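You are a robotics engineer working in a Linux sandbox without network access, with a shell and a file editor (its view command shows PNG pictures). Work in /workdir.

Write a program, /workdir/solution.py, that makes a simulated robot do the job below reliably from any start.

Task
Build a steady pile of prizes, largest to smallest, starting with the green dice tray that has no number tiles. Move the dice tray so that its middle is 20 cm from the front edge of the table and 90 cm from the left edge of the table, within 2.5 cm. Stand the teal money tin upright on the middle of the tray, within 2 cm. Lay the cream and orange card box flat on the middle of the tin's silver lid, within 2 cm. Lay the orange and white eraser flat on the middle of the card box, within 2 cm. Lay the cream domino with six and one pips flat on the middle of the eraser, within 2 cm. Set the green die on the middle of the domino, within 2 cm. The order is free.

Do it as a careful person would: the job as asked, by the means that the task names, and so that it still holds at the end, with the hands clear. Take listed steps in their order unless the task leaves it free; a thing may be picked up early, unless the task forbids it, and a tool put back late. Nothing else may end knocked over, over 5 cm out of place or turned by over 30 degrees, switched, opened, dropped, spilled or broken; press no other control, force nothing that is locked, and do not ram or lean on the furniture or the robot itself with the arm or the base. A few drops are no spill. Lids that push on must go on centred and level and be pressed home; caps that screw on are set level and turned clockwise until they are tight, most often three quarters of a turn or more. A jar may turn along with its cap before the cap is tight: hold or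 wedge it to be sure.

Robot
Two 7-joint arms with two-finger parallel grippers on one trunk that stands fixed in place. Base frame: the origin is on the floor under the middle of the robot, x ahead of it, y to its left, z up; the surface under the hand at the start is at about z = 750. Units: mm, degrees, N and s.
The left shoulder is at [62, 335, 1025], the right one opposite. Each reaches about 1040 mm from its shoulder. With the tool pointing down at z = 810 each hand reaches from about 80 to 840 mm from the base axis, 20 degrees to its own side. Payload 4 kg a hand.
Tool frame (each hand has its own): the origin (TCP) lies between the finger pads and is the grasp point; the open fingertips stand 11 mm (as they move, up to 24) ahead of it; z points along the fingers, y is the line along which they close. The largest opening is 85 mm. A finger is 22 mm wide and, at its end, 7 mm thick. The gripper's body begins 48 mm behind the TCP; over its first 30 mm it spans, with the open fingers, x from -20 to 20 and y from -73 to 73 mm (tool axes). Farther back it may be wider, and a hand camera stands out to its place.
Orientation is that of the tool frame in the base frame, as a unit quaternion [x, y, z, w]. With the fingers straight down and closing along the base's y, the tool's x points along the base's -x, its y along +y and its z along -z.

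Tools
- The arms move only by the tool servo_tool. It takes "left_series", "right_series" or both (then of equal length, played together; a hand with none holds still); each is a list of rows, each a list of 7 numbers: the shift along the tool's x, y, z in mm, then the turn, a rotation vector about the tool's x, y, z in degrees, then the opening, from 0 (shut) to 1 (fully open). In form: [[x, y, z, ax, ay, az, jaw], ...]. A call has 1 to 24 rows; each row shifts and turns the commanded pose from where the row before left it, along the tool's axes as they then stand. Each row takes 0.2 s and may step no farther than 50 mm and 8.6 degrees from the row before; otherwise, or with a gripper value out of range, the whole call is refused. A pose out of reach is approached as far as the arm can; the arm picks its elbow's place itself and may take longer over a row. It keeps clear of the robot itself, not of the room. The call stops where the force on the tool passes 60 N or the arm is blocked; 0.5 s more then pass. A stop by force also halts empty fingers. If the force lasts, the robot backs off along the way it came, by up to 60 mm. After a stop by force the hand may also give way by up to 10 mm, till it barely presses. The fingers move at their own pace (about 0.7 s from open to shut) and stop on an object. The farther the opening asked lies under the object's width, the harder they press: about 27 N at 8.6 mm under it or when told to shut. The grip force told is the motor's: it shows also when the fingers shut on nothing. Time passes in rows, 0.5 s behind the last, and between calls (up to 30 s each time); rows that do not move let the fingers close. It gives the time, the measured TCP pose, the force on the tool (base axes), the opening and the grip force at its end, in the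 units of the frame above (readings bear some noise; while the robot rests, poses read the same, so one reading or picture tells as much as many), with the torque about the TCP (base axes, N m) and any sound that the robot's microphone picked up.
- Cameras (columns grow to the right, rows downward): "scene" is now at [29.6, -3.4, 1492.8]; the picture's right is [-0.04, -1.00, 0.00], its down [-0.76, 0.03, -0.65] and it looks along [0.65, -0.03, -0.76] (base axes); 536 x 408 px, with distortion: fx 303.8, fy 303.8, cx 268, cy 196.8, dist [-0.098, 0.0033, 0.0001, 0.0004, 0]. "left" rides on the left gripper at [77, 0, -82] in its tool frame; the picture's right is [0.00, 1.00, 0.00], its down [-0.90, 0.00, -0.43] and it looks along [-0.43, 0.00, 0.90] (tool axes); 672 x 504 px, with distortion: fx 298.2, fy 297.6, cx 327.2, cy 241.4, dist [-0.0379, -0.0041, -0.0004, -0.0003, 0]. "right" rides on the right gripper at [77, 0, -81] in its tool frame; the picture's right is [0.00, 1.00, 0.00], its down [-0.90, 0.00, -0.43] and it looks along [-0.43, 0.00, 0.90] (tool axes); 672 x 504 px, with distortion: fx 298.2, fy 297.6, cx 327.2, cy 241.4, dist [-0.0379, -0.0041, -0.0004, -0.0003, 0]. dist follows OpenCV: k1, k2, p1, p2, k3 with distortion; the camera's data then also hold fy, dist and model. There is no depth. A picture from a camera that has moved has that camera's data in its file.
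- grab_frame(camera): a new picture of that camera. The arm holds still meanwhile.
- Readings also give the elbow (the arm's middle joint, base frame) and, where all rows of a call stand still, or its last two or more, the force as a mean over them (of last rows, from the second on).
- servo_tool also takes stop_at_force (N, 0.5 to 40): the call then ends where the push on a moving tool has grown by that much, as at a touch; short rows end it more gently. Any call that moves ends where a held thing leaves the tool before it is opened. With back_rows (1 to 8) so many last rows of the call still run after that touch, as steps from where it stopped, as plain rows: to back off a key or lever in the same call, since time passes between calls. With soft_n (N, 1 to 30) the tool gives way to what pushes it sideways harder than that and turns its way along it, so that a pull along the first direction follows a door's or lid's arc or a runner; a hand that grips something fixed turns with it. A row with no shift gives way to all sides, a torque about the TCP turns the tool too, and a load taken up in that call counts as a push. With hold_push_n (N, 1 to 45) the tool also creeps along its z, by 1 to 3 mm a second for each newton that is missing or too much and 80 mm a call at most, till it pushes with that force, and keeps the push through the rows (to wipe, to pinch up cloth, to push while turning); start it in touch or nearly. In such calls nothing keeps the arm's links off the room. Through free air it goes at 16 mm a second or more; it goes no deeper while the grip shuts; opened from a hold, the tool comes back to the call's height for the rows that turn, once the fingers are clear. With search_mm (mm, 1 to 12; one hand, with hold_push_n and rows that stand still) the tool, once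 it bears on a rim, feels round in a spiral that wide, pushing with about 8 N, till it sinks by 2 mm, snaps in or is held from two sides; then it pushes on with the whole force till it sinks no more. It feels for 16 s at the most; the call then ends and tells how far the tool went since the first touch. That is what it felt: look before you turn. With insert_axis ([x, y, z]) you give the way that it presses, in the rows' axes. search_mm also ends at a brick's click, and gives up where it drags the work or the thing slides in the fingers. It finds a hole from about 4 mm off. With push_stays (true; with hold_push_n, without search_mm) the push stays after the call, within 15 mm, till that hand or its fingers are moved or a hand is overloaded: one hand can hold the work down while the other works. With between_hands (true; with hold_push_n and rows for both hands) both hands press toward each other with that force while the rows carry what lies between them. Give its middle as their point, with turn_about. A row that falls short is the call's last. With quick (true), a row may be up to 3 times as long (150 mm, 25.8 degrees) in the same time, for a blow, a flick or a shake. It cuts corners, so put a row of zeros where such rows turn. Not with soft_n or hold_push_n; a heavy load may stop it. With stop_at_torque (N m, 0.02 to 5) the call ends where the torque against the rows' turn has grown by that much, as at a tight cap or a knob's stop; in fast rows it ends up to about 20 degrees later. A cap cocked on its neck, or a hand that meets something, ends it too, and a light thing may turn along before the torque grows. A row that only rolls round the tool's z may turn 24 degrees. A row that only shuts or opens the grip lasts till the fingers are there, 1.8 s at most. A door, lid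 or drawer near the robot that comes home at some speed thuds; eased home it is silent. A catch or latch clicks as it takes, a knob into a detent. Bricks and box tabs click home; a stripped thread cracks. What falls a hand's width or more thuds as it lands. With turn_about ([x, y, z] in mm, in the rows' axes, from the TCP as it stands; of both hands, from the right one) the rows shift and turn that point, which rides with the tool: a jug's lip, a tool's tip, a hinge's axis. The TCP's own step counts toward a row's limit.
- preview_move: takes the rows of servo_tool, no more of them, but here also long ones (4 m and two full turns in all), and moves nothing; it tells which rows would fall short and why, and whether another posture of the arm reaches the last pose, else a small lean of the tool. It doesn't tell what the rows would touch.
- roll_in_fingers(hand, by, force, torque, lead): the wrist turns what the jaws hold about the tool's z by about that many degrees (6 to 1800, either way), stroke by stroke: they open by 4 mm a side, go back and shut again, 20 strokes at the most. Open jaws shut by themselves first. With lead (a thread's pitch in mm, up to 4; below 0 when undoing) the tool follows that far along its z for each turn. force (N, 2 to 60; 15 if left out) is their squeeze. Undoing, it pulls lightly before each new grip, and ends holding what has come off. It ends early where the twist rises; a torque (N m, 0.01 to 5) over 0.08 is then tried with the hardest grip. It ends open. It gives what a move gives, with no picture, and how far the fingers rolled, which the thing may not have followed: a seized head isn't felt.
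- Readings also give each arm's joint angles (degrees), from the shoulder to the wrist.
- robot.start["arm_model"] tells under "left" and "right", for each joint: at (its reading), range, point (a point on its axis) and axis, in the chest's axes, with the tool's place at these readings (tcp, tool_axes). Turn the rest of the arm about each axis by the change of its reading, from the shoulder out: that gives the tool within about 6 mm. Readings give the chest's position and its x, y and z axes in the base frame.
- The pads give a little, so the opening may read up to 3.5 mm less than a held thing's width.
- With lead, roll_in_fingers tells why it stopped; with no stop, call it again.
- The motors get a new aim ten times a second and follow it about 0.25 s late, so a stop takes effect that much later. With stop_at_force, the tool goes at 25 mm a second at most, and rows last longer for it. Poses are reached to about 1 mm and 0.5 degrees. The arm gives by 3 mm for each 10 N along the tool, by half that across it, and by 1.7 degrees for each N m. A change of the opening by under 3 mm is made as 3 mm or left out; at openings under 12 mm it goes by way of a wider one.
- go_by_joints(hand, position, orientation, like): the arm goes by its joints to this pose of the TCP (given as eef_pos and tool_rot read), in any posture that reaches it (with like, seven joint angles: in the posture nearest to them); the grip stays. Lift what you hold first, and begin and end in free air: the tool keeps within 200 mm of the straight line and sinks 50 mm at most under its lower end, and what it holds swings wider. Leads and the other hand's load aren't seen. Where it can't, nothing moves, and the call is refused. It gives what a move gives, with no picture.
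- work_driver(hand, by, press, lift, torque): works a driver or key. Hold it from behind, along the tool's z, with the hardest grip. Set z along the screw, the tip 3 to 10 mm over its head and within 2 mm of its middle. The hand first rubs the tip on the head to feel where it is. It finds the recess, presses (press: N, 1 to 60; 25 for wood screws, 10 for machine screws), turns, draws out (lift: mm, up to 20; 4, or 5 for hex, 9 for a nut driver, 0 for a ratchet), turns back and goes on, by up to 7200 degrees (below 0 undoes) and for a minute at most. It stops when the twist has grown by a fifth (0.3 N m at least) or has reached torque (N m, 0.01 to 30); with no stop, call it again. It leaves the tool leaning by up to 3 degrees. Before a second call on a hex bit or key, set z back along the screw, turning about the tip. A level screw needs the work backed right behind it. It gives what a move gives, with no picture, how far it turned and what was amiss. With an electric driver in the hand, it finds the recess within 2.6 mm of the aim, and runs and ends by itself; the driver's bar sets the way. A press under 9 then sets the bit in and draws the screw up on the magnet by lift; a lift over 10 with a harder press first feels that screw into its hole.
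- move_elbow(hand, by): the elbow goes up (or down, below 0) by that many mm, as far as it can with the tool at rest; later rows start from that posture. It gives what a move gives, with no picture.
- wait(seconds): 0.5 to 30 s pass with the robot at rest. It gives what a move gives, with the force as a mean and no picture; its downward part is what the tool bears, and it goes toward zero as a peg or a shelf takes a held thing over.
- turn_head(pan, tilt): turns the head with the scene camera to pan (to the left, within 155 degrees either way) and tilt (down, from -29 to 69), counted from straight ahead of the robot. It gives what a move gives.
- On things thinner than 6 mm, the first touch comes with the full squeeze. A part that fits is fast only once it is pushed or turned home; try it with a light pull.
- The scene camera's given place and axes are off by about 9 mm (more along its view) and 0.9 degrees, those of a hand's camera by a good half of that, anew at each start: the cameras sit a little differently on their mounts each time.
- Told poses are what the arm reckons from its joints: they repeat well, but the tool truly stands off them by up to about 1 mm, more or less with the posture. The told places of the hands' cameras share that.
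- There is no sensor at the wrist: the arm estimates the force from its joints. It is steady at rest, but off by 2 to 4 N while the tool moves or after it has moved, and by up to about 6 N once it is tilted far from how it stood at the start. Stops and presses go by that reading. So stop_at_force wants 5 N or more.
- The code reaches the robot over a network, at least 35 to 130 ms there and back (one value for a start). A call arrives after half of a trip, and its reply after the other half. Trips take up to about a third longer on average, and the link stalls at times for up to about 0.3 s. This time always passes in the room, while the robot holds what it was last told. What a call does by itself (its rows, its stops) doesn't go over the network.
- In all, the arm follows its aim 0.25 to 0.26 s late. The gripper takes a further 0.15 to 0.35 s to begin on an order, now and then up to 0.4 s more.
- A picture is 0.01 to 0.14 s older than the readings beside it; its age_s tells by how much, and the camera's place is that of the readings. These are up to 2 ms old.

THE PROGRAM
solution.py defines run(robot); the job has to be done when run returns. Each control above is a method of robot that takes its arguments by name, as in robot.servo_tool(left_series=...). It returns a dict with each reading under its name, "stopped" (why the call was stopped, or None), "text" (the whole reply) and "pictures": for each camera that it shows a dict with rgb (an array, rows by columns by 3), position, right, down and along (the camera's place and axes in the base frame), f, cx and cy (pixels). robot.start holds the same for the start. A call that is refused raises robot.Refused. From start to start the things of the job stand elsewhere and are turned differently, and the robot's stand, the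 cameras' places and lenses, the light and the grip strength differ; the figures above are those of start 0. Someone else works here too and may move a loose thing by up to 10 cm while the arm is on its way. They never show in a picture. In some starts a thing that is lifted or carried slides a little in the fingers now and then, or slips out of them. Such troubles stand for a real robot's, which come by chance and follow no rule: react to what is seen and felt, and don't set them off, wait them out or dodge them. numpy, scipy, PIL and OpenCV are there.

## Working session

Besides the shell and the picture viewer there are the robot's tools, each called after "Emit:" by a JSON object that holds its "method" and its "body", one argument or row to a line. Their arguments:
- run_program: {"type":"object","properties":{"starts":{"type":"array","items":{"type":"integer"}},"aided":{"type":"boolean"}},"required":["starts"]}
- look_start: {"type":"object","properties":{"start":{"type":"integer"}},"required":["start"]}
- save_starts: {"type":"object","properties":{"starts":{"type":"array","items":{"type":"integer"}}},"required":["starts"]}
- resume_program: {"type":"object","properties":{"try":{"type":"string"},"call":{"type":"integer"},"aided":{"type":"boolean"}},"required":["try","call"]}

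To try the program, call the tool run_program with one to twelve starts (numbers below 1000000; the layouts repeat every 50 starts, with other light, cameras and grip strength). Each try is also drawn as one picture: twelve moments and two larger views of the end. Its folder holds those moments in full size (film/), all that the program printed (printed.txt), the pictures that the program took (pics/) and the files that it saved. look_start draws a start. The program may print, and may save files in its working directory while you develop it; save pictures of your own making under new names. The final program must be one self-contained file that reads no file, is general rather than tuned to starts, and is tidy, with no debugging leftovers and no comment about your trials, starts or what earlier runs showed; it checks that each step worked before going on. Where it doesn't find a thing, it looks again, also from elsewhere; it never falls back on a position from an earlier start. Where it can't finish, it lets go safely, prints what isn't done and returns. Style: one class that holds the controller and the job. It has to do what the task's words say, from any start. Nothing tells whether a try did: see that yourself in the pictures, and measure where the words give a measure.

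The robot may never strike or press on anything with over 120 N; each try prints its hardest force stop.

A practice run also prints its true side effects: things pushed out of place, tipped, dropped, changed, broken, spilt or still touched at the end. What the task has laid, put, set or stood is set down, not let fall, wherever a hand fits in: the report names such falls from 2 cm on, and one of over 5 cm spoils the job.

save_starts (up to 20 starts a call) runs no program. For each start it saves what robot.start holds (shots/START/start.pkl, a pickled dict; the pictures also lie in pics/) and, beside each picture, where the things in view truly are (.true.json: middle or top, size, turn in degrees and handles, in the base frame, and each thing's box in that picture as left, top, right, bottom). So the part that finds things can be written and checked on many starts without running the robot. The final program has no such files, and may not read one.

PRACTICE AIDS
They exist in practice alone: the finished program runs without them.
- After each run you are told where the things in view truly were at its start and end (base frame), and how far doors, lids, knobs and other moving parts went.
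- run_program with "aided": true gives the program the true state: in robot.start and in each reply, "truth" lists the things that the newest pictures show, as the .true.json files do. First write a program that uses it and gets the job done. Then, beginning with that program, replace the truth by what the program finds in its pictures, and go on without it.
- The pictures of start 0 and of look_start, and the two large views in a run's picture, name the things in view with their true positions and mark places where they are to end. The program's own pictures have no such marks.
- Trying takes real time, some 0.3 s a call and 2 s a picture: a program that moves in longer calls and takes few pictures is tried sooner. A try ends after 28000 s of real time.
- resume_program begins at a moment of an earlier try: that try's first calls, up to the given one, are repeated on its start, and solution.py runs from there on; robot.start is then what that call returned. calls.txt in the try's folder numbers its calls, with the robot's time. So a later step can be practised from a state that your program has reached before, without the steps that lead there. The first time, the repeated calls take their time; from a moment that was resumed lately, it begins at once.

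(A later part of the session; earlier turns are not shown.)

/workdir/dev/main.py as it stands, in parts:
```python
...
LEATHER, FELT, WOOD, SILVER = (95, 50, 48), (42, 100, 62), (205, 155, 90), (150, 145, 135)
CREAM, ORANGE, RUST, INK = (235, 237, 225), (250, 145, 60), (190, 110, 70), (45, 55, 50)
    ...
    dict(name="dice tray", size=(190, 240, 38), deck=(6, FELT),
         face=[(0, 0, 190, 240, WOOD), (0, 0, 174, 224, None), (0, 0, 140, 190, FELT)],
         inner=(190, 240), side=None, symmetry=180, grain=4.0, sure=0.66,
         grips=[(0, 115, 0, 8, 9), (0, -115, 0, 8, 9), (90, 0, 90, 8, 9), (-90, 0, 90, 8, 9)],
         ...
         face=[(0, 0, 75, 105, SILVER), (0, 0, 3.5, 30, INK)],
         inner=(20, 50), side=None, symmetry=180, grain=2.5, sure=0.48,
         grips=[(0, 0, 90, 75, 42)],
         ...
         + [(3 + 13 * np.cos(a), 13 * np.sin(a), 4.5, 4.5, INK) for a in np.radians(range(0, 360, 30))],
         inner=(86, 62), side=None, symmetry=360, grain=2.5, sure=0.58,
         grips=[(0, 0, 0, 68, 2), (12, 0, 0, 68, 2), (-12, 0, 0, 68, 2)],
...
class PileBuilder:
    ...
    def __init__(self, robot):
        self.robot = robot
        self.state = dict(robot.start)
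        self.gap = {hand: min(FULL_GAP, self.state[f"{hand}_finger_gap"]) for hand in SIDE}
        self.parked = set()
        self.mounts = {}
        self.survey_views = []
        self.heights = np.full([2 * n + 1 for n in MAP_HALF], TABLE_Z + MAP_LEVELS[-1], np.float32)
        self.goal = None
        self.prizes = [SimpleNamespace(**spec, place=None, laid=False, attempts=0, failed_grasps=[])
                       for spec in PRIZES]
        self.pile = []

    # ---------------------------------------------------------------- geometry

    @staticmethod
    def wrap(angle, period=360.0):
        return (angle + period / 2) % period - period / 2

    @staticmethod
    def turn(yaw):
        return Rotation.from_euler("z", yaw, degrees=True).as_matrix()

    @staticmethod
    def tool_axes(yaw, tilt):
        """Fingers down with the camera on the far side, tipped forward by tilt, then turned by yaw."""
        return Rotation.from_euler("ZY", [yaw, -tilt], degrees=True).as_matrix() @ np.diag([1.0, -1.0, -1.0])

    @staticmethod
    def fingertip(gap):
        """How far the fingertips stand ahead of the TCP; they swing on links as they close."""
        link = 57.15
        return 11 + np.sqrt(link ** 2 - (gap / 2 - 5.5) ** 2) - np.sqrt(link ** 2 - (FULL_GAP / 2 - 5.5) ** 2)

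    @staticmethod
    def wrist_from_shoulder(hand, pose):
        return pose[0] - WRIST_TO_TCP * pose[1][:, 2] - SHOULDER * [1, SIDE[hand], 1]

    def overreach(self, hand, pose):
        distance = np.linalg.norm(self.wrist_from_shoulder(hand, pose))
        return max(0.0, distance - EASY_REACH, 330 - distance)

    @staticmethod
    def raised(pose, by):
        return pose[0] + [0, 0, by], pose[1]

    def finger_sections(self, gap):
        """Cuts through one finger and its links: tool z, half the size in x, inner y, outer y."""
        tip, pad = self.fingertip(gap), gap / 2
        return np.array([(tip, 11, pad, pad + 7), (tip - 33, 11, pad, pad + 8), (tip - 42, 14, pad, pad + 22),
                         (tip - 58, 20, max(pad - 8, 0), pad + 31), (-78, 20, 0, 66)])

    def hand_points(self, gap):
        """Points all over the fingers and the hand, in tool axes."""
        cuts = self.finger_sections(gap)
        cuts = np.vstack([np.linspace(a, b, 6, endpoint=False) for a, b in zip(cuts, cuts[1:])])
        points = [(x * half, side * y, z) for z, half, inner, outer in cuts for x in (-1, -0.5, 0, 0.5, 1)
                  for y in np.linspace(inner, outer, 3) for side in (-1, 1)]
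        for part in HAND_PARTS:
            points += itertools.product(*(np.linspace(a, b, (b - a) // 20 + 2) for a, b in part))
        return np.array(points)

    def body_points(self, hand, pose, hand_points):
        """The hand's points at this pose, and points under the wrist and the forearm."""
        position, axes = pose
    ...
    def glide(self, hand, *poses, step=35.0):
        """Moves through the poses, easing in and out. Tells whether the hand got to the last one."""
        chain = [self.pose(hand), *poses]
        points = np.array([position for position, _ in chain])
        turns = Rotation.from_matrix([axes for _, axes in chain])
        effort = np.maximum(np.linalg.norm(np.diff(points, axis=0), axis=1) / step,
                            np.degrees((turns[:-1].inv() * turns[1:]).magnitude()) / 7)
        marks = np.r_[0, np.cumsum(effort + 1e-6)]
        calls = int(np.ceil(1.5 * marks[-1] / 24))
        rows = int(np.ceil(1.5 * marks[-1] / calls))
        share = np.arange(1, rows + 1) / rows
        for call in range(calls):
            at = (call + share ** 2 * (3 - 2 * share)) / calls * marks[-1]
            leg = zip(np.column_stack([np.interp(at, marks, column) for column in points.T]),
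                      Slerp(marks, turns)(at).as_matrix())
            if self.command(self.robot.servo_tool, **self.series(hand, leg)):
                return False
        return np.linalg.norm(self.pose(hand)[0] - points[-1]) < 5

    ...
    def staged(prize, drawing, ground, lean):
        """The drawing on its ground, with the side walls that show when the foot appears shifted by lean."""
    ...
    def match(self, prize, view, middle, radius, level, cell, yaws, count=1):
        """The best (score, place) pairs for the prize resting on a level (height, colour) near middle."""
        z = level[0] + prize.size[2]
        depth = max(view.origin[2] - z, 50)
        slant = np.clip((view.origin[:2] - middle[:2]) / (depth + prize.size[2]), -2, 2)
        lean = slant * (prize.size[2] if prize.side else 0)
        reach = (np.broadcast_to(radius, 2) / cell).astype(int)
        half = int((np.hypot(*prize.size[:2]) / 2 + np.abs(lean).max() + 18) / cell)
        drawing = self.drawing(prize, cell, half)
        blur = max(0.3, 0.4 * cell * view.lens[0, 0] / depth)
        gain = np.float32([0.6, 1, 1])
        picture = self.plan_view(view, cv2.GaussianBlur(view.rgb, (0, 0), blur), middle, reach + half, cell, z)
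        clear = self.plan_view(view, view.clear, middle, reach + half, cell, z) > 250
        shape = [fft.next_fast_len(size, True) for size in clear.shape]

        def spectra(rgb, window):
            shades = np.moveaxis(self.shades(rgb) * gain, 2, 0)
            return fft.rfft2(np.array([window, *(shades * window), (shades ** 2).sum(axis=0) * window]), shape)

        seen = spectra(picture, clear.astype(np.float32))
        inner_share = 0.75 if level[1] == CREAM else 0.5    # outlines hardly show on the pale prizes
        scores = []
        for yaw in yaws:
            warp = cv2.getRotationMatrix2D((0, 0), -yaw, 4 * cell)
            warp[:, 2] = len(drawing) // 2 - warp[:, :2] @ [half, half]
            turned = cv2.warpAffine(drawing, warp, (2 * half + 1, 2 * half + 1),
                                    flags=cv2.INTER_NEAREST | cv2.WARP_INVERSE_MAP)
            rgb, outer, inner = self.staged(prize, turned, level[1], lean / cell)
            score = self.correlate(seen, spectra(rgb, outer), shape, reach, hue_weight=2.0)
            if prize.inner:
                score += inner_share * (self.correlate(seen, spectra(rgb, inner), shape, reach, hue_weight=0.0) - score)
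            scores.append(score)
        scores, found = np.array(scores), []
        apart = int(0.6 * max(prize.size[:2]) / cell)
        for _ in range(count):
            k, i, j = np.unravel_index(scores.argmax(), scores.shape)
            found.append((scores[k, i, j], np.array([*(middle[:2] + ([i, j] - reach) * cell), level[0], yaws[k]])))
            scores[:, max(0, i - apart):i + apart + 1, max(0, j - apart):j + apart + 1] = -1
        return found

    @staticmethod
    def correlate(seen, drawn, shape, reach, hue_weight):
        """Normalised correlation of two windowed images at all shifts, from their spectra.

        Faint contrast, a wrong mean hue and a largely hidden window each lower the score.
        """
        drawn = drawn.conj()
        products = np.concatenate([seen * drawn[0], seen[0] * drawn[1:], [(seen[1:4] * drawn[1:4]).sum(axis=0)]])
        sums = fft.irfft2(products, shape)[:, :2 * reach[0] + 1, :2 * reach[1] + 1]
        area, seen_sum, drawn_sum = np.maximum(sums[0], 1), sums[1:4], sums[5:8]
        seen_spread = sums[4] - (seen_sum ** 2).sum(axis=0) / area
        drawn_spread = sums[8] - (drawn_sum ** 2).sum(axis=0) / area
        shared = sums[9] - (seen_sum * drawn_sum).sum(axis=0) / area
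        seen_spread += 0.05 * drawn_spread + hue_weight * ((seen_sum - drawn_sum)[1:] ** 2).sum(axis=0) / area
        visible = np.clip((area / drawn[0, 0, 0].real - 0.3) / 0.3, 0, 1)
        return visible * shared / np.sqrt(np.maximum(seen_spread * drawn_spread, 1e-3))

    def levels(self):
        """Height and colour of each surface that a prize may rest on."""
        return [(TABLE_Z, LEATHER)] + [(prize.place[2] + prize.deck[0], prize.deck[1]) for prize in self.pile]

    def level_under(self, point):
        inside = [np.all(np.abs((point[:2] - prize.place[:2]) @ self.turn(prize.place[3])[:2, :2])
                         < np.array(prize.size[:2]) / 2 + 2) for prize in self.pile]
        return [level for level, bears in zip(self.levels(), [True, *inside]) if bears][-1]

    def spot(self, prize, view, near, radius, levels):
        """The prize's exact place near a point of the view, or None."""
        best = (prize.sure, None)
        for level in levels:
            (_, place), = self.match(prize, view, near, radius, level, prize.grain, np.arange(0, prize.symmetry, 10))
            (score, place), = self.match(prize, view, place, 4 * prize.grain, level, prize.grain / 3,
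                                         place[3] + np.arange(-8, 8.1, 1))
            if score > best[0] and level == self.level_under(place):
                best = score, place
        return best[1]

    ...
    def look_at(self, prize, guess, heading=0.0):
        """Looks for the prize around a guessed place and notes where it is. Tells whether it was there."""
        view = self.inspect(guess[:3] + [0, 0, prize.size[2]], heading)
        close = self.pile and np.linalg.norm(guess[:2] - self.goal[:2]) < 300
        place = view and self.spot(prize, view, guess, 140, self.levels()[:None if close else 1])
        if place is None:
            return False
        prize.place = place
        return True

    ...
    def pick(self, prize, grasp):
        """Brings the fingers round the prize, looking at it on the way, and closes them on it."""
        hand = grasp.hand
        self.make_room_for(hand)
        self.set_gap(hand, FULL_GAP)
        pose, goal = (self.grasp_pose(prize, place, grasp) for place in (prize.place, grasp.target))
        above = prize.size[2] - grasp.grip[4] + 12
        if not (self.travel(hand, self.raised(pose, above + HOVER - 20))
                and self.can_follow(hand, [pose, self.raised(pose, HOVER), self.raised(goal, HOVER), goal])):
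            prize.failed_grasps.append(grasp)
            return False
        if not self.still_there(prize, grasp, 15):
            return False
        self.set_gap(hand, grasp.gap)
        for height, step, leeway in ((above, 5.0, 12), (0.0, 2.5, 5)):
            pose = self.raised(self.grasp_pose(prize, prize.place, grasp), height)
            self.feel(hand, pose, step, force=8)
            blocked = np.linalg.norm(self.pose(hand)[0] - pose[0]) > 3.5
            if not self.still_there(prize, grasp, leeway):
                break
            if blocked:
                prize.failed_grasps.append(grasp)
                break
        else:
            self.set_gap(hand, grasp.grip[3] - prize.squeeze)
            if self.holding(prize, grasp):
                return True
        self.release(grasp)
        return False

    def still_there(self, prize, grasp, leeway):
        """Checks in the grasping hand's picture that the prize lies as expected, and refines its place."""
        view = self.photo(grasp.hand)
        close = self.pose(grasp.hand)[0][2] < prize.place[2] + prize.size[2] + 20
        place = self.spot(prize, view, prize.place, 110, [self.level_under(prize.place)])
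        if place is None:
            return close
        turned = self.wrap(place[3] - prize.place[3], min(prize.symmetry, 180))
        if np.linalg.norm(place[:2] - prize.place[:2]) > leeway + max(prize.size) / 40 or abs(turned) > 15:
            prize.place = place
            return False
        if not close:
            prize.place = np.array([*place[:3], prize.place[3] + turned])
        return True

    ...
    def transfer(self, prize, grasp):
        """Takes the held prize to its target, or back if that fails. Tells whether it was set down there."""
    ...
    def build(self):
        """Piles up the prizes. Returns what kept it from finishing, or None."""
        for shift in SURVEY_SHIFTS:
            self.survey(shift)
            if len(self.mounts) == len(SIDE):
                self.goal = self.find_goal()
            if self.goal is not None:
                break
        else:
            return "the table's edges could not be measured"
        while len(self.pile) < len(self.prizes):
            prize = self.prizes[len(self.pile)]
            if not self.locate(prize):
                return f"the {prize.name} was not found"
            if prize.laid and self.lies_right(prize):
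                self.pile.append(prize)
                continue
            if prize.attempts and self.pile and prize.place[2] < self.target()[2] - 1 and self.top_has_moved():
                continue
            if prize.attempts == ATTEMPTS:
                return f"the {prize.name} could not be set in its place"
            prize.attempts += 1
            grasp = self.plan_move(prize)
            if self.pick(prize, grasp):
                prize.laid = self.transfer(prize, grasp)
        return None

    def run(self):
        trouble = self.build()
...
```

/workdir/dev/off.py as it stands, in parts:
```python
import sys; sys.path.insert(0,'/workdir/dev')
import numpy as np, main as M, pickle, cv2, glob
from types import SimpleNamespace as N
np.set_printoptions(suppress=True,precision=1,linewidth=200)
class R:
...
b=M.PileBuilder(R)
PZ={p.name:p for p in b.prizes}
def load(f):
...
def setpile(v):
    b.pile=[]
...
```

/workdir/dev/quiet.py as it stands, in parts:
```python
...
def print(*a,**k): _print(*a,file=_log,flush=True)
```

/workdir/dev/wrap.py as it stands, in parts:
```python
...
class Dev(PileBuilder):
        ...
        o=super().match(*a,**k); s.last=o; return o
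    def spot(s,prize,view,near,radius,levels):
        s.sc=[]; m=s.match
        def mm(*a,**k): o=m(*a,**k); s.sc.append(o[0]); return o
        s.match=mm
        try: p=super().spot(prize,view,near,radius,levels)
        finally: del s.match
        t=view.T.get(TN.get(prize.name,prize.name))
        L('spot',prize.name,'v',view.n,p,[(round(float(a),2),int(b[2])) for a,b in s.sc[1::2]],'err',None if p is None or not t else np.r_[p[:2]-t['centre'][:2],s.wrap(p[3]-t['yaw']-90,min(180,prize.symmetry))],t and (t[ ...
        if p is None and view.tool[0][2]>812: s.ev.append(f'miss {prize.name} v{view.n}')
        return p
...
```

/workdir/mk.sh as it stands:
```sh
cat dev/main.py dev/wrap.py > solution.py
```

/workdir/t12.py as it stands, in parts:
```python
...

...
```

View /workdir/v/m1.png

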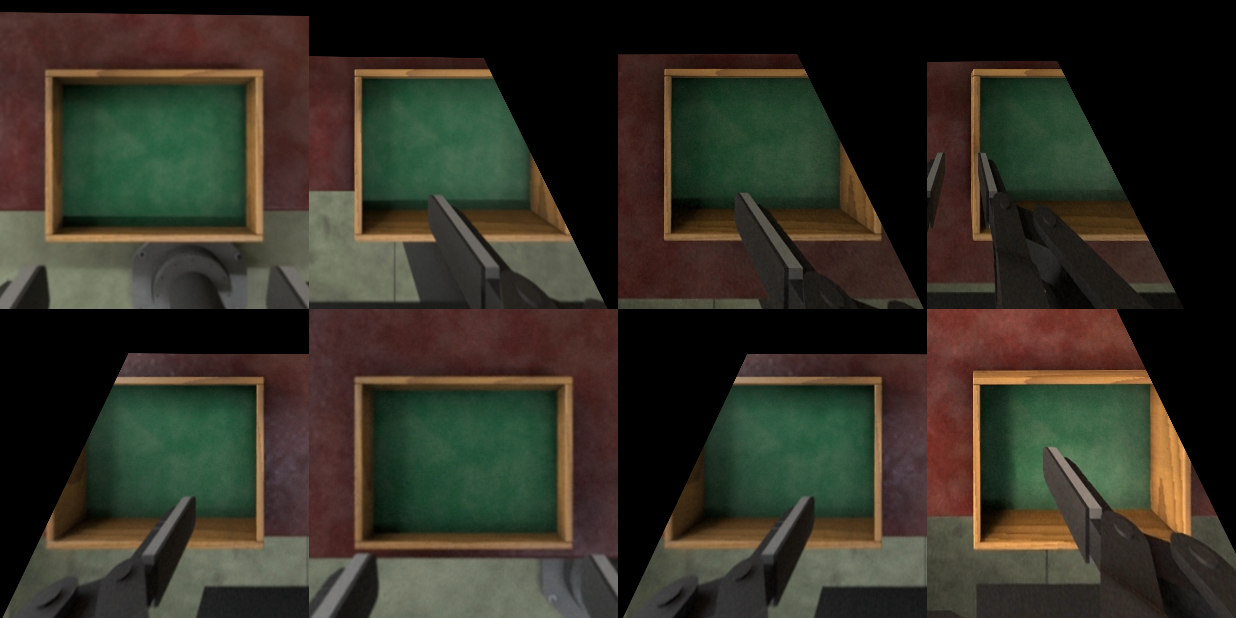

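```bash
cd /workdir && python3 - <<'E'
s=open('dev/main.py').read()
def rep(a,b,n=1):
    global s
    assert s.count(a)>=1,a
    s=s.replace(a,b)
def between(a,b,new):
    global s
    i=s.index(a); j=s.index(b,i); s=s[:i]+new+s[j:]
between("    @staticmethod\n    def drawing(","        blur = max(0.3",'''    @staticmethod
    def drawing(prize, half):
        """The top face at four pixels a mm, as layers: colour, cover, well, outer window, inner window."""
        length, width = prize.size[:2]
        rim = np.clip(min(length, width) / 4, 5, 12)
        layers = np.zeros((8 * half + 1, 8 * half + 1, 7), np.float32)

        def patch(x, y, size_x, size_y):
            return layers[tuple(slice(round(4 * (half + at) - 2 * size), round(4 * (half + at) + 2 * size))
                                for at, size in ((x, size_x), (y, size_y)))]

        for *box, colour in prize.face:
            patch(*box)[..., :4] = *colour, 1
        for layer, size in enumerate((prize.well, (length + 2 * rim, width + 2 * rim), prize.inner), start=4):
            if size:
                patch(0, 0, *size)[..., layer] = 1
        return layers

    @staticmethod
    def in_perspective(prize, layers, ground, nadir, distance):
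        """Adds the walls, well floor and ground that a camera sees from a distance above the nadir pixel."""
        def sunken(image, depth):
            scale = distance / (distance + depth)
            return cv2.warpAffine(image, np.column_stack([scale * np.eye(2), (1 - scale) * nadir[::-1]]), image.shape)

        cover, well, outer, inner = np.moveaxis(layers[..., 3:], 2, 0)
        height = prize.size[2]
        whole = np.max([sunken(cover, depth) for depth in np.linspace(0, height, 6)], axis=0)
        rgb = layers[..., :3] + (whole - cover)[..., None] * prize.side + (1 - whole)[..., None] * ground
        rgb += (well * sunken(well, height - prize.deck[0]))[..., None] * (prize.deck[1] - rgb)
        return rgb, np.maximum(outer, sunken(outer, min(height, 16))), inner

    def match(self, prize, view, middle, radius, level, cell, yaws, count=1):
        """The best (score, place) pairs for the prize resting on a level (height, colour) near middle."""
        z = level[0] + prize.size[2]
        distance = max(view.origin[2] - z, 50)
        reach = (np.broadcast_to(radius, 2) / cell).astype(int)
        half = int((np.hypot(*prize.size[:2]) / 2 + 22) / cell)
        nadir = half + (view.origin[:2] - middle[:2]) / cell
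        drawing = self.drawing(prize, int((half + 1) * cell))
        drawing[..., :5] = cv2.GaussianBlur(drawing[..., :5], (0, 0), max(2.4, 2 * cell))
''')
rep("view.lens[0, 0] / depth)","view.lens[0, 0] / distance)")
rep("rgb, outer, inner = self.staged(prize, turned, level[1], lean / cell)","rgb, outer, inner = self.in_perspective(prize, turned, level[1], nadir, distance)")
rep('''face=[(0, 0, 190, 240, WOOD), (0, 0, 174, 224, None), (0, 0, 140, 190, FELT)],
         inner=(190, 240), side=None,''','''face=[(0, 0, 190, 240, WOOD)], well=(174, 224),
         inner=(190, 240), side=(150, 105, 60),''')
rep("inner=(20, 50), side=None,","inner=(20, 50), side=(40, 130, 135),")
rep("inner=(86, 62), side=None,","inner=(86, 62), side=(150, 145, 135),")
rep("SimpleNamespace(**spec, place=None,","SimpleNamespace(**{'well': None, **spec}, place=None,")
open('dev/main.py','w').write(s)
E
cat > t11.py <<'E'
import sys,re; sys.path.insert(0,'dev')
from off import *
name=sys.argv[1]
for a in sys.argv[2:]: exec(a,{'p':PZ[name],'M':M})
def job(a):
    r,n=a; v=load(f'{r}/v{n:03d}.pkl'); setpile(v); p=PZ[name]
    t=v.T.get({'money tin':'money tin lid'}.get(name,name))
    if not t: return None
    c=np.array(t['centre']); zt=c[2]-(85 if name=='money tin' else p.size[2]/2)
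    lv=min(b.levels(),key=lambda l:abs(l[0]-zt))
    if abs(lv[0]-zt)>3: return None
    (s0,pl),=b.match(p,v,c+OFF,110,lv,p.grain,np.arange(0,p.symmetry,10))
    (s,pl),=b.match(p,v,pl,4*p.grain,lv,p.grain/3,pl[3]+np.arange(-8,8.1,1))
    ob=np.degrees(np.arctan2(np.linalg.norm(v.origin[:2]-c[:2]),v.origin[2]-c[2]))
    return r[5:],n,lv[0],v.origin[2]-lv[0]-p.size[2],s,*(pl[:2]-c[:2]),b.wrap(pl[3]-t['yaw']-90,min(180,p.symmetry))
OFF=np.array([10,-10,0])
J=[(r,int(m)) for r in sorted(glob.glob('runs/009*')+glob.glob('runs/01[03-9]*')) for m in re.findall(f'spot {name} v (\\d+)',open(r+'/log.txt').read()) if int(m)<(17 if '013' in r else 56)]
O=[o for o in map(job,J) if o]
A=np.array([o[2:] for o in O])
print(name,sys.argv[2:])
for nm,m in (('table',A[:,0]==750),('pile',A[:,0]>750)):
  for lo,hi in ((220,999),(130,220),(95,130),(0,95)):
    B=A[m&(A[:,1]>lo)&(A[:,1]<=hi)]
    if len(B): print(' ',nm,lo,len(B),'score %.2f min %.2f'%(B[:,2].mean(),B[:,2].min()),'err',B[:,3:].mean(0),'max',np.abs(B[:,3:]).max(0))
E
for n in 'dice tray' 'money tin' 'card box' eraser domino 'green die'; do timeout 200 python3 t11.py "$n"; done
```

```text
dice tray []
  table 220 45 score 0.82 min 0.78 err [0.1 0.5 0. ] max [2. 2. 0.]
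  table 130 21 score 0.75 min 0.67 err [ 0.1 -0.5  0. ] max [0.7 2.  0. ]
  table 95 10 score 0.40 min 0.31 err [-0.8 13.1 -2.9] max [ 2.  24.7  9. ]
  table 0 1 score 0.08 min 0.08 err [-51.3 -42.  -63. ] max [51.3 42.  63. ]
money tin []
  table 220 9 score 0.84 min 0.77 err [-0.4 -0.   0. ] max [1.7 1.7 0. ]
  table 130 9 score 0.74 min 0.67 err [ 0.2 -0.6  0. ] max [0.8 1.7 0. ]
  table 95 9 score 0.71 min 0.64 err [ 0.6 -0.8  0. ] max [1.7 1.7 0. ]
  table 0 9 score 0.51 min 0.43 err [ 0.5 -0.3 -0.3] max [1.7 2.5 2. ]
  pile 220 9 score 0.85 min 0.83 err [-0.4 -0.1 -0.1] max [2.5 1.7 1. ]
card box []
  table 220 10 score 0.84 min 0.81 err [-0.3 -0.3  0. ] max [1.7 2.5 0. ]
  table 130 16 score 0.81 min 0.73 err [-0.6 -0.7  0. ] max [2.5 2.5 0. ]
  table 95 10 score 0.77 min 0.72 err [-0.6 -0.6  0. ] max [2.5 2.5 0. ]
  table 0 4 score 0.75 min 0.74 err [-0.4  0.   0. ] max [2.5 0.  0. ]
  pile 220 9 score 0.69 min 0.67 err [-0.6  0.2  0.1] max [1.7 2.5 1. ]
eraser []
  table 220 10 score 0.92 min 0.89 err [-0.3  0.1 -0.3] max [2.  1.3 1. ]
  table 130 18 score 0.90 min 0.78 err [-0.6 -0.4 -0.2] max [2. 2. 1.]
  table 95 10 score 0.85 min 0.74 err [ 0.3 -0.3 -1.1] max [2.  1.3 2. ]
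  table 0 1 score 0.73 min 0.73 err [ 1.3  0.  -1. ] max [1.3 0.  1. ]
  pile 220 9 score 0.94 min 0.92 err [-0.1 -0.1 -0.2] max [1.3 0.7 1. ]
domino []
  table 220 10 score 0.88 min 0.82 err [-0.6 -0.3  0.1] max [1.5 1.5 1. ]
  table 130 16 score 0.89 min 0.84 err [-0.7 -0.8  0. ] max [1.5 2.  1. ]
  table 95 12 score 0.84 min 0.78 err [-0.6 -0.6  0. ] max [2. 2. 1.]
  table 0 1 score 0.80 min 0.80 err [-0.5 -0.5  0. ] max [0.5 0.5 0. ]
  pile 220 11 score 0.71 min 0.61 err [-0.5 -0.1  0.4] max [1.5 1.5 1. ]
  pile 130 2 score 0.46 min 0.21 err [52.2 45.5  9. ] max [106.   91.5  17. ]
green die []
  table 220 14 score 0.77 min 0.73 err [-0.2  0.3  0.7] max [1.5 2.  5. ]
  table 130 22 score 0.80 min 0.77 err [-0.7  0.   0.3] max [2.5 2.  3. ]
  table 95 14 score 0.75 min 0.65 err [-0.5 -0.5 -0.1] max [2.5 2.  3. ]
  pile 220 11 score 0.63 min 0.57 err [-0.  -0.1 -0.8] max [2.  1.5 4. ]
  pile 130 3 score 0.57 min 0.55 err [-0.5  0.  -1. ] max [1. 0. 3.]
  pile 95 3 score 0.53 min 0.52 err [0.2 0.2 0. ] max [0.5 0.5 2. ]
  pile 0 3 score 0.54 min 0.53 err [-0.2  0.  -1.3] max [0.5 0.  2. ]
```

```bash
cd /workdir && python3 - <<'E'
s=open('dev/main.py').read()
def rep(a,b,n=1):
    global s
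    assert s.count(a)>=1,a
    s=s.replace(a,b)
def between(a,b,new):
    global s
    i=s.index(a); j=s.index(b,i); s=s[:i]+new+s[j:]
between("        def spectra(rgb, window):","        scores, found =",'''        def spectra(rgb, window):
            shades = np.moveaxis(self.shades(rgb) * gain, 2, 0)
            return fft.rfft2(np.array([window, *(shades * window), (shades ** 2).sum(axis=0) * window]), shape)

        def likeness(rgb, window, hue_weight):
            enough = min(0.6 * window.sum(), 0.9 * (distance / cell) ** 2)
            return self.correlate(seen, spectra(rgb, window), shape, reach, hue_weight, enough)

        seen = spectra(picture, clear.astype(np.float32))
        inner_share = 0.75 if level[1] == CREAM else 0.5    # outlines hardly show on the pale prizes
        scores = []
        for yaw in yaws:
            warp = cv2.getRotationMatrix2D((0, 0), -yaw, 4 * cell)
            warp[:, 2] = len(drawing) // 2 - warp[:, :2] @ [half, half]
            turned = cv2.warpAffine(drawing, warp, (2 * half + 1, 2 * half + 1),
                                    flags=cv2.INTER_NEAREST | cv2.WARP_INVERSE_MAP)
            rgb, outer, inner = self.in_perspective(prize, turned, level[1], nadir, distance)
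            score = likeness(rgb, outer, 2.0)
            scores.append(score + inner_share * (likeness(rgb, inner, 0.0) - score) if prize.inner else score)
''')
rep("def correlate(seen, drawn, shape, reach, hue_weight):","def correlate(seen, drawn, shape, reach, hue_weight, enough):")
rep("visible = np.clip((area / drawn[0, 0, 0].real - 0.3) / 0.3, 0, 1)","visible = np.clip(2 * area / enough - 1, 0, 1)")
rep("a wrong mean hue and a largely hidden window each lower the score.","a wrong mean hue and fewer than enough pixels in view each lower the score.")
rep("grain=4.0, sure=0.66","grain=4.0, sure=0.6")
# every failed pick makes that grasp less attractive
rep('''            prize.failed_grasps.append(grasp)
            return False
        if not self.still''','''            return False
        if not self.still''')
rep('''            if not self.still_there(prize, grasp, leeway):
                break
            if blocked:
                prize.failed_grasps.append(grasp)
                break
''','''            if not self.still_there(prize, grasp, leeway) or blocked:
                break
''')
rep('''            if self.pick(prize, grasp):
                prize.laid = self.transfer(prize, grasp)
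''','''            if self.pick(prize, grasp):
                prize.laid = self.transfer(prize, grasp)
            else:
                prize.failed_grasps.append(grasp)
''')
open('dev/main.py','w').write(s)
E
for n in 'dice tray' 'money tin'; do timeout 200 python3 t11.py "$n"; done;  timeout 200 python3 t11.py "dice tray" ; sed -i 's/\[::4\]/[::9]/' t12.py; timeout 400 python3 t12.py 'dice tray'
```

```text
dice tray []
  table 220 45 score 0.82 min 0.78 err [0.1 0.5 0. ] max [2. 2. 0.]
  table 130 21 score 0.75 min 0.67 err [ 0.1 -0.5  0. ] max [0.7 2.  0. ]
  table 95 10 score 0.72 min 0.68 err [-0.1  0.3 -0.3] max [0.7 2.  1. ]
  table 0 1 score 0.60 min 0.60 err [ -0.7 -10.    0. ] max [ 0.7 10.   0. ]
money tin []
  table 220 9 score 0.84 min 0.77 err [-0.4 -0.   0. ] max [1.7 1.7 0. ]
  table 130 9 score 0.74 min 0.67 err [ 0.2 -0.6  0. ] max [0.8 1.7 0. ]
  table 95 9 score 0.71 min 0.64 err [ 0.6 -0.8  0. ] max [1.7 1.7 0. ]
  table 0 9 score 0.60 min 0.54 err [ 0.5 -0.9 -0.1] max [1.7 2.5 2. ]
  pile 220 9 score 0.85 min 0.83 err [-0.4 -0.1 -0.1] max [2.5 1.7 1. ]
dice tray []
  table 220 45 score 0.82 min 0.78 err [0.1 0.5 0. ] max [2. 2. 0.]
  table 130 21 score 0.75 min 0.67 err [ 0.1 -0.5  0. ] max [0.7 2.  0. ]
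  table 95 10 score 0.72 min 0.68 err [-0.1  0.3 -0.3] max [0.7 2.  1. ]
  table 0 1 score 0.60 min 0.60 err [ -0.7 -10.    0. ] max [ 0.7 10.   0. ]
(0.23, 'start20/v001.pkl', array([ 259.6, -886.1,  750. ,    0. ]))
(0.22, 'start9/v001.pkl', array([ 304.4, -899. ,  750. ,    0. ]))
(0.21, 'start17/v001.pkl', array([ 288.4, -890.4,  750. ,    0. ]))
(0.2, 'start16/v001.pkl', array([ 261.6, -885.2,  750. ,    0. ]))
(0.2, 'start23/v010.pkl', array([655. , 271.9, 750. , 158. ]))
(0.2, 'start3/v001.pkl', array([ 522.9, -746. ,  750. ,   90. ]))
```

```bash
cd /workdir && sed "s/v0\[0-4\]\*.pkl'))\[::9\]/v00[79].pkl'))/" t12.py > t14.py; timeout 400 python3 t14.py 'dice tray'; sh mk.sh
```

```text
(0.59, 'start22/v009.pkl', array([970.6, 707.6, 750. ,   0. ]))
(0.56, 'start3/v009.pkl', array([914.2, 663. , 750. ,   0. ]))
(0.56, 'start9/v009.pkl', array([920.2, 707.2, 750. ,   0. ]))
(0.55, 'start23/v009.pkl', array([870.5, 711. , 750. ,   0. ]))
(0.42, 'start101/v009.pkl', array([956.8, 746.9, 750. ,   6. ]))
(0.42, 'start14/v009.pkl', array([766.3, 746.1, 750. ,   0. ]))
```

Emit:
{"method": "run_program", "body": {
  "starts": [22,104],
  "aided": true
}}

```text
start 22: the program ran to its end; ended at 429 s after 247 calls; force stops 0; side effects: none; picture: runs/014_start22/film.png
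truly, at the start (base frame, mm): dice tray middle [490.0, 138.0, 769.0], turned -90.0 degrees; table front top [565.0, 0.0, 750.0], turned -90.0 degrees; money tin middle [618.0, -450.0, 793.0], turned -90.0 degrees; dice tray top [490.0, 138.0, 756.0], turned -92.0 degrees; card box middle [867.0, -307.0, 760.0], turned -90.0 degrees; money tin lid middle [618.0, -450.0, 835.0], turned -90.0 degrees; eraser middle [804.0, 100.0, 756.0], turned -90.0 degrees; domino middle [766.0, 177.0, 754.0], turned -90.0 degrees; green die middle [947.0, -65.0, 758.0], turned 170.0 degrees; card box tongue middle [816.0, -307.0, 769.0], turned to -7.1 degrees (shut 0.0, open 95.0); card box flap middle [815.0, -307.0, 758.0], turned to 38.8 degrees (shut 0.0, open 90.0); card box left tab middle [821.0, -279.0, 760.0], turned to 80.0 degrees (shut 90.0, open 95.0); dice tower middle [630.0, -660.0, 865.0], turned -90.0 degrees; paper drawer middle [628.0, -550.0, 643.0], slid to 0.0 (shut 0.0, open 300.0)
truly, at the end (base frame, mm): dice tray middle [615.0, -1.0, 769.0], turned -90.0 degrees; table front top [565.0, 0.0, 750.0], turned -90.0 degrees; money tin middle [615.0, 1.0, 799.0], turned -90.0 degrees; dice tray top [615.0, -1.0, 756.0], turned -92.0 degrees; card box middle [614.0, 2.0, 857.0], turned -90.0 degrees; money tin lid middle [615.0, 1.0, 841.0], turned -90.0 degrees; eraser middle [614.0, 1.0, 872.0], turned -90.0 degrees; domino middle [614.0, 3.0, 882.0], turned -88.0 degrees; green die middle [614.0, 2.0, 894.0], turned -178.0 degrees; dice tower middle [630.0, -660.0, 865.0], turned -90.0 degrees
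truly, parts that move: card box tongue turns from 0 (shut) to 95 (open) degrees: -7.1 at the start, -7.1 to -6.2 on the way, -6.2 at the end; card box flap turns from 0 (shut) to 90 (open) degrees: 38.8 at the start, 38.8 to 39.3 on the way, 39.3 at the end; card box left tab turns from 90 (shut) to 95 (open) degrees: 80 at the start, 80 to 80 on the way, 80 at the end; paper drawer slides from 0 (shut) to 300 (open) mm: 0 at the start, 0 to 0 on the way, 0 at the end; dice drawer slides from 0 (shut) to 300 (open) mm: 0 at the start, 0 to 0 on the way, 0 at the end; folded card leaf turns from -50 (shut) to 120 (open) degrees: 0.6 at the start, 0.6 to 0.6 on the way, 0.6 at the end; card box right tab turns from 90 (shut) to 95 (open) degrees: 80 at the start, 80 to 80 on the way, 80 at the end
The pile is built.
via green die

start 104: the program ran to its end; ended at 385 s after 216 calls; force stops 0; side effects: none; picture: runs/014_start104/film.png
truly, at the start (base frame, mm): dice tray middle [536.0, 350.0, 769.0], turned -90.0 degrees; table front top [515.0, 0.0, 750.0], turned -90.0 degrees; money tin middle [426.0, -206.0, 793.0], turned -90.0 degrees; dice tray top [536.0, 350.0, 756.0], turned -92.0 degrees; card box middle [793.0, -410.0, 760.0], turned -90.0 degrees; money tin lid middle [426.0, -206.0, 835.0], turned -90.0 degrees; eraser middle [939.0, 157.0, 756.0], turned -90.0 degrees; domino middle [729.0, 325.0, 754.0], turned -90.0 degrees; green die middle [696.0, -163.0, 758.0], turned 85.0 degrees; card box tongue middle [742.0, -410.0, 769.0], turned to -7.1 degrees (shut 0.0, open 95.0); card box left tab middle [747.0, -382.0, 760.0], turned to 80.0 degrees (shut 90.0, open 95.0); card box flap middle [741.0, -410.0, 758.0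], turned to 38.8 degrees (shut 0.0, open 90.0)
truly, at the end (base frame, mm): dice tray middle [567.0, 2.0, 769.0], turned -90.0 degrees; table front top [515.0, 0.0, 750.0], turned -90.0 degrees; money tin middle [568.0, 1.0, 799.0], turned -90.0 degrees; dice tray top [567.0, 2.0, 756.0], turned -92.0 degrees; card box middle [568.0, 2.0, 857.0], turned -90.0 degrees; money tin lid middle [568.0, 1.0, 841.0], turned -90.0 degrees; eraser middle [569.0, 2.0, 872.0], turned -90.0 degrees; domino middle [569.0, 3.0, 882.0], turned -90.0 degrees; green die middle [570.0, 2.0, 894.0], turned 90.0 degrees; dice tower middle [580.0, -660.0, 865.0], turned -90.0 degrees
truly, parts that move: card box tongue turns from 0 (shut) to 95 (open) degrees: -7.1 at the start, -7.1 to -6.2 on the way, -6.2 at the end; card box left tab turns from 90 (shut) to 95 (open) degrees: 80 at the start, 80 to 80 on the way, 80 at the end; card box flap turns from 0 (shut) to 90 (open) degrees: 38.8 at the start, 38.8 to 39.2 on the way, 39.2 at the end; dice cage turns from 0 (shut) to 180 (open) degrees: 0 at the start, 0 to 0 on the way, 0 at the end; number nine tile turns from 0 (shut) to 118 (open) degrees: -0 at the start, -0 to -0 on the way, -0 at the end; number eight tile turns from 0 (shut) to 118 (open) degrees: -0 at the start, -0 to -0 on the way, -0 at the end; folded card leaf turns from -50 (shut) to 120 (open) degrees: 0.6 at the start, 0.6 to 0.6 on the way, 0.6 at the end; dice drawer slides from 0 (shut) to 300 (open) mm: 0 at the start, 0 to 0 on the way, 0 at the end
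The pile is built.
```

```bash
cd /workdir && python3 - <<'E'
s=open('dev/main.py').read()
def rep(a,b,n=1):
    global s
    assert s.count(a)>=1,a
    s=s.replace(a,b)
rep("grain=4.0, sure=0.6,","grain=4.0, sure=0.68,")
rep('''    def spot(self, prize, view, near, radius, levels):
        """The prize's exact place near a point of the view, or None."""
        best = (prize.sure, None)''','''    def spot(self, prize, view, near, radius, levels, sure):
        """The prize's exact place near a point of the view, or None if no match scores above sure."""
        best = (sure, None)''')
rep("self.levels()[:None if close else 1])","self.levels()[:None if close else 1], prize.sure)")
rep("[self.level_under(prize.place)])","[self.level_under(prize.place)], 0.8 * prize.sure)")
open('dev/main.py','w').write(s)
s=open('dev/wrap.py').read()
rep("radius,levels):","radius,levels,sure):"); rep("near,radius,levels)","near,radius,levels,sure)")
open('dev/wrap.py','w').write(s)
E
sh mk.sh; grep -h 'spot dice tray' runs/014*/log.txt | cut -c1-120; rm -rf runs/013*/pics runs/00[5-8]*/pics; df -h . | tail -1
```

```text
spot dice tray v 13 [538.  350.3 750.    0. ] [(0.79, 750)] err [2.  0.3 0. ] ([536.0, 350.0, 769.0], 0)
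spot dice tray v 14 [536.7 350.3 750.    0. ] [(0.76, 750)] err [0.7 0.3 0. ] ([536.0, 350.0, 769.0], 0)
spot dice tray v 15 [536.7 350.3 750.    0. ] [(0.7, 750)] err [0.7 0.3 0. ] ([536.0, 350.0, 769.0], 0)
spot dice tray v 16 [538.  348.9 750.    0. ] [(0.64, 750)] err [ 2.  -1.1  0. ] ([536.0, 350.0, 769.0], 0)
spot dice tray v 17 [567.3   1.7 750.    0. ] [(0.81, 750)] err [ 0.3 -0.3  0. ] ([567.0, 2.0, 769.0], 0)
spot dice tray v 13 [488.  139.3 750.    0. ] [(0.82, 750)] err [-2.   1.3  0. ] ([490.0, 138.0, 769.0], 0)
spot dice tray v 14 [489.3 137.9 750.    0. ] [(0.74, 750)] err [-0.7 -0.1  0. ] ([490.0, 138.0, 769.0], 0)
spot dice tray v 15 [489.3 137.9 750.    0. ] [(0.69, 750)] err [-0.7 -0.1  0. ] ([490.0, 138.0, 769.0], 0)
spot dice tray v 16 [489.3 137.9 750.    0. ] [(0.63, 750)] err [-0.7 -0.1  0. ] ([490.0, 138.0, 769.0], 0)
spot dice tray v 17 [614.   -0.3 750.    0. ] [(0.84, 750)] err [-1.   0.7  0. ] ([615.0, -1.0, 769.0], 0)
/dev/vda        252G  3.2G   78G   4% /
```

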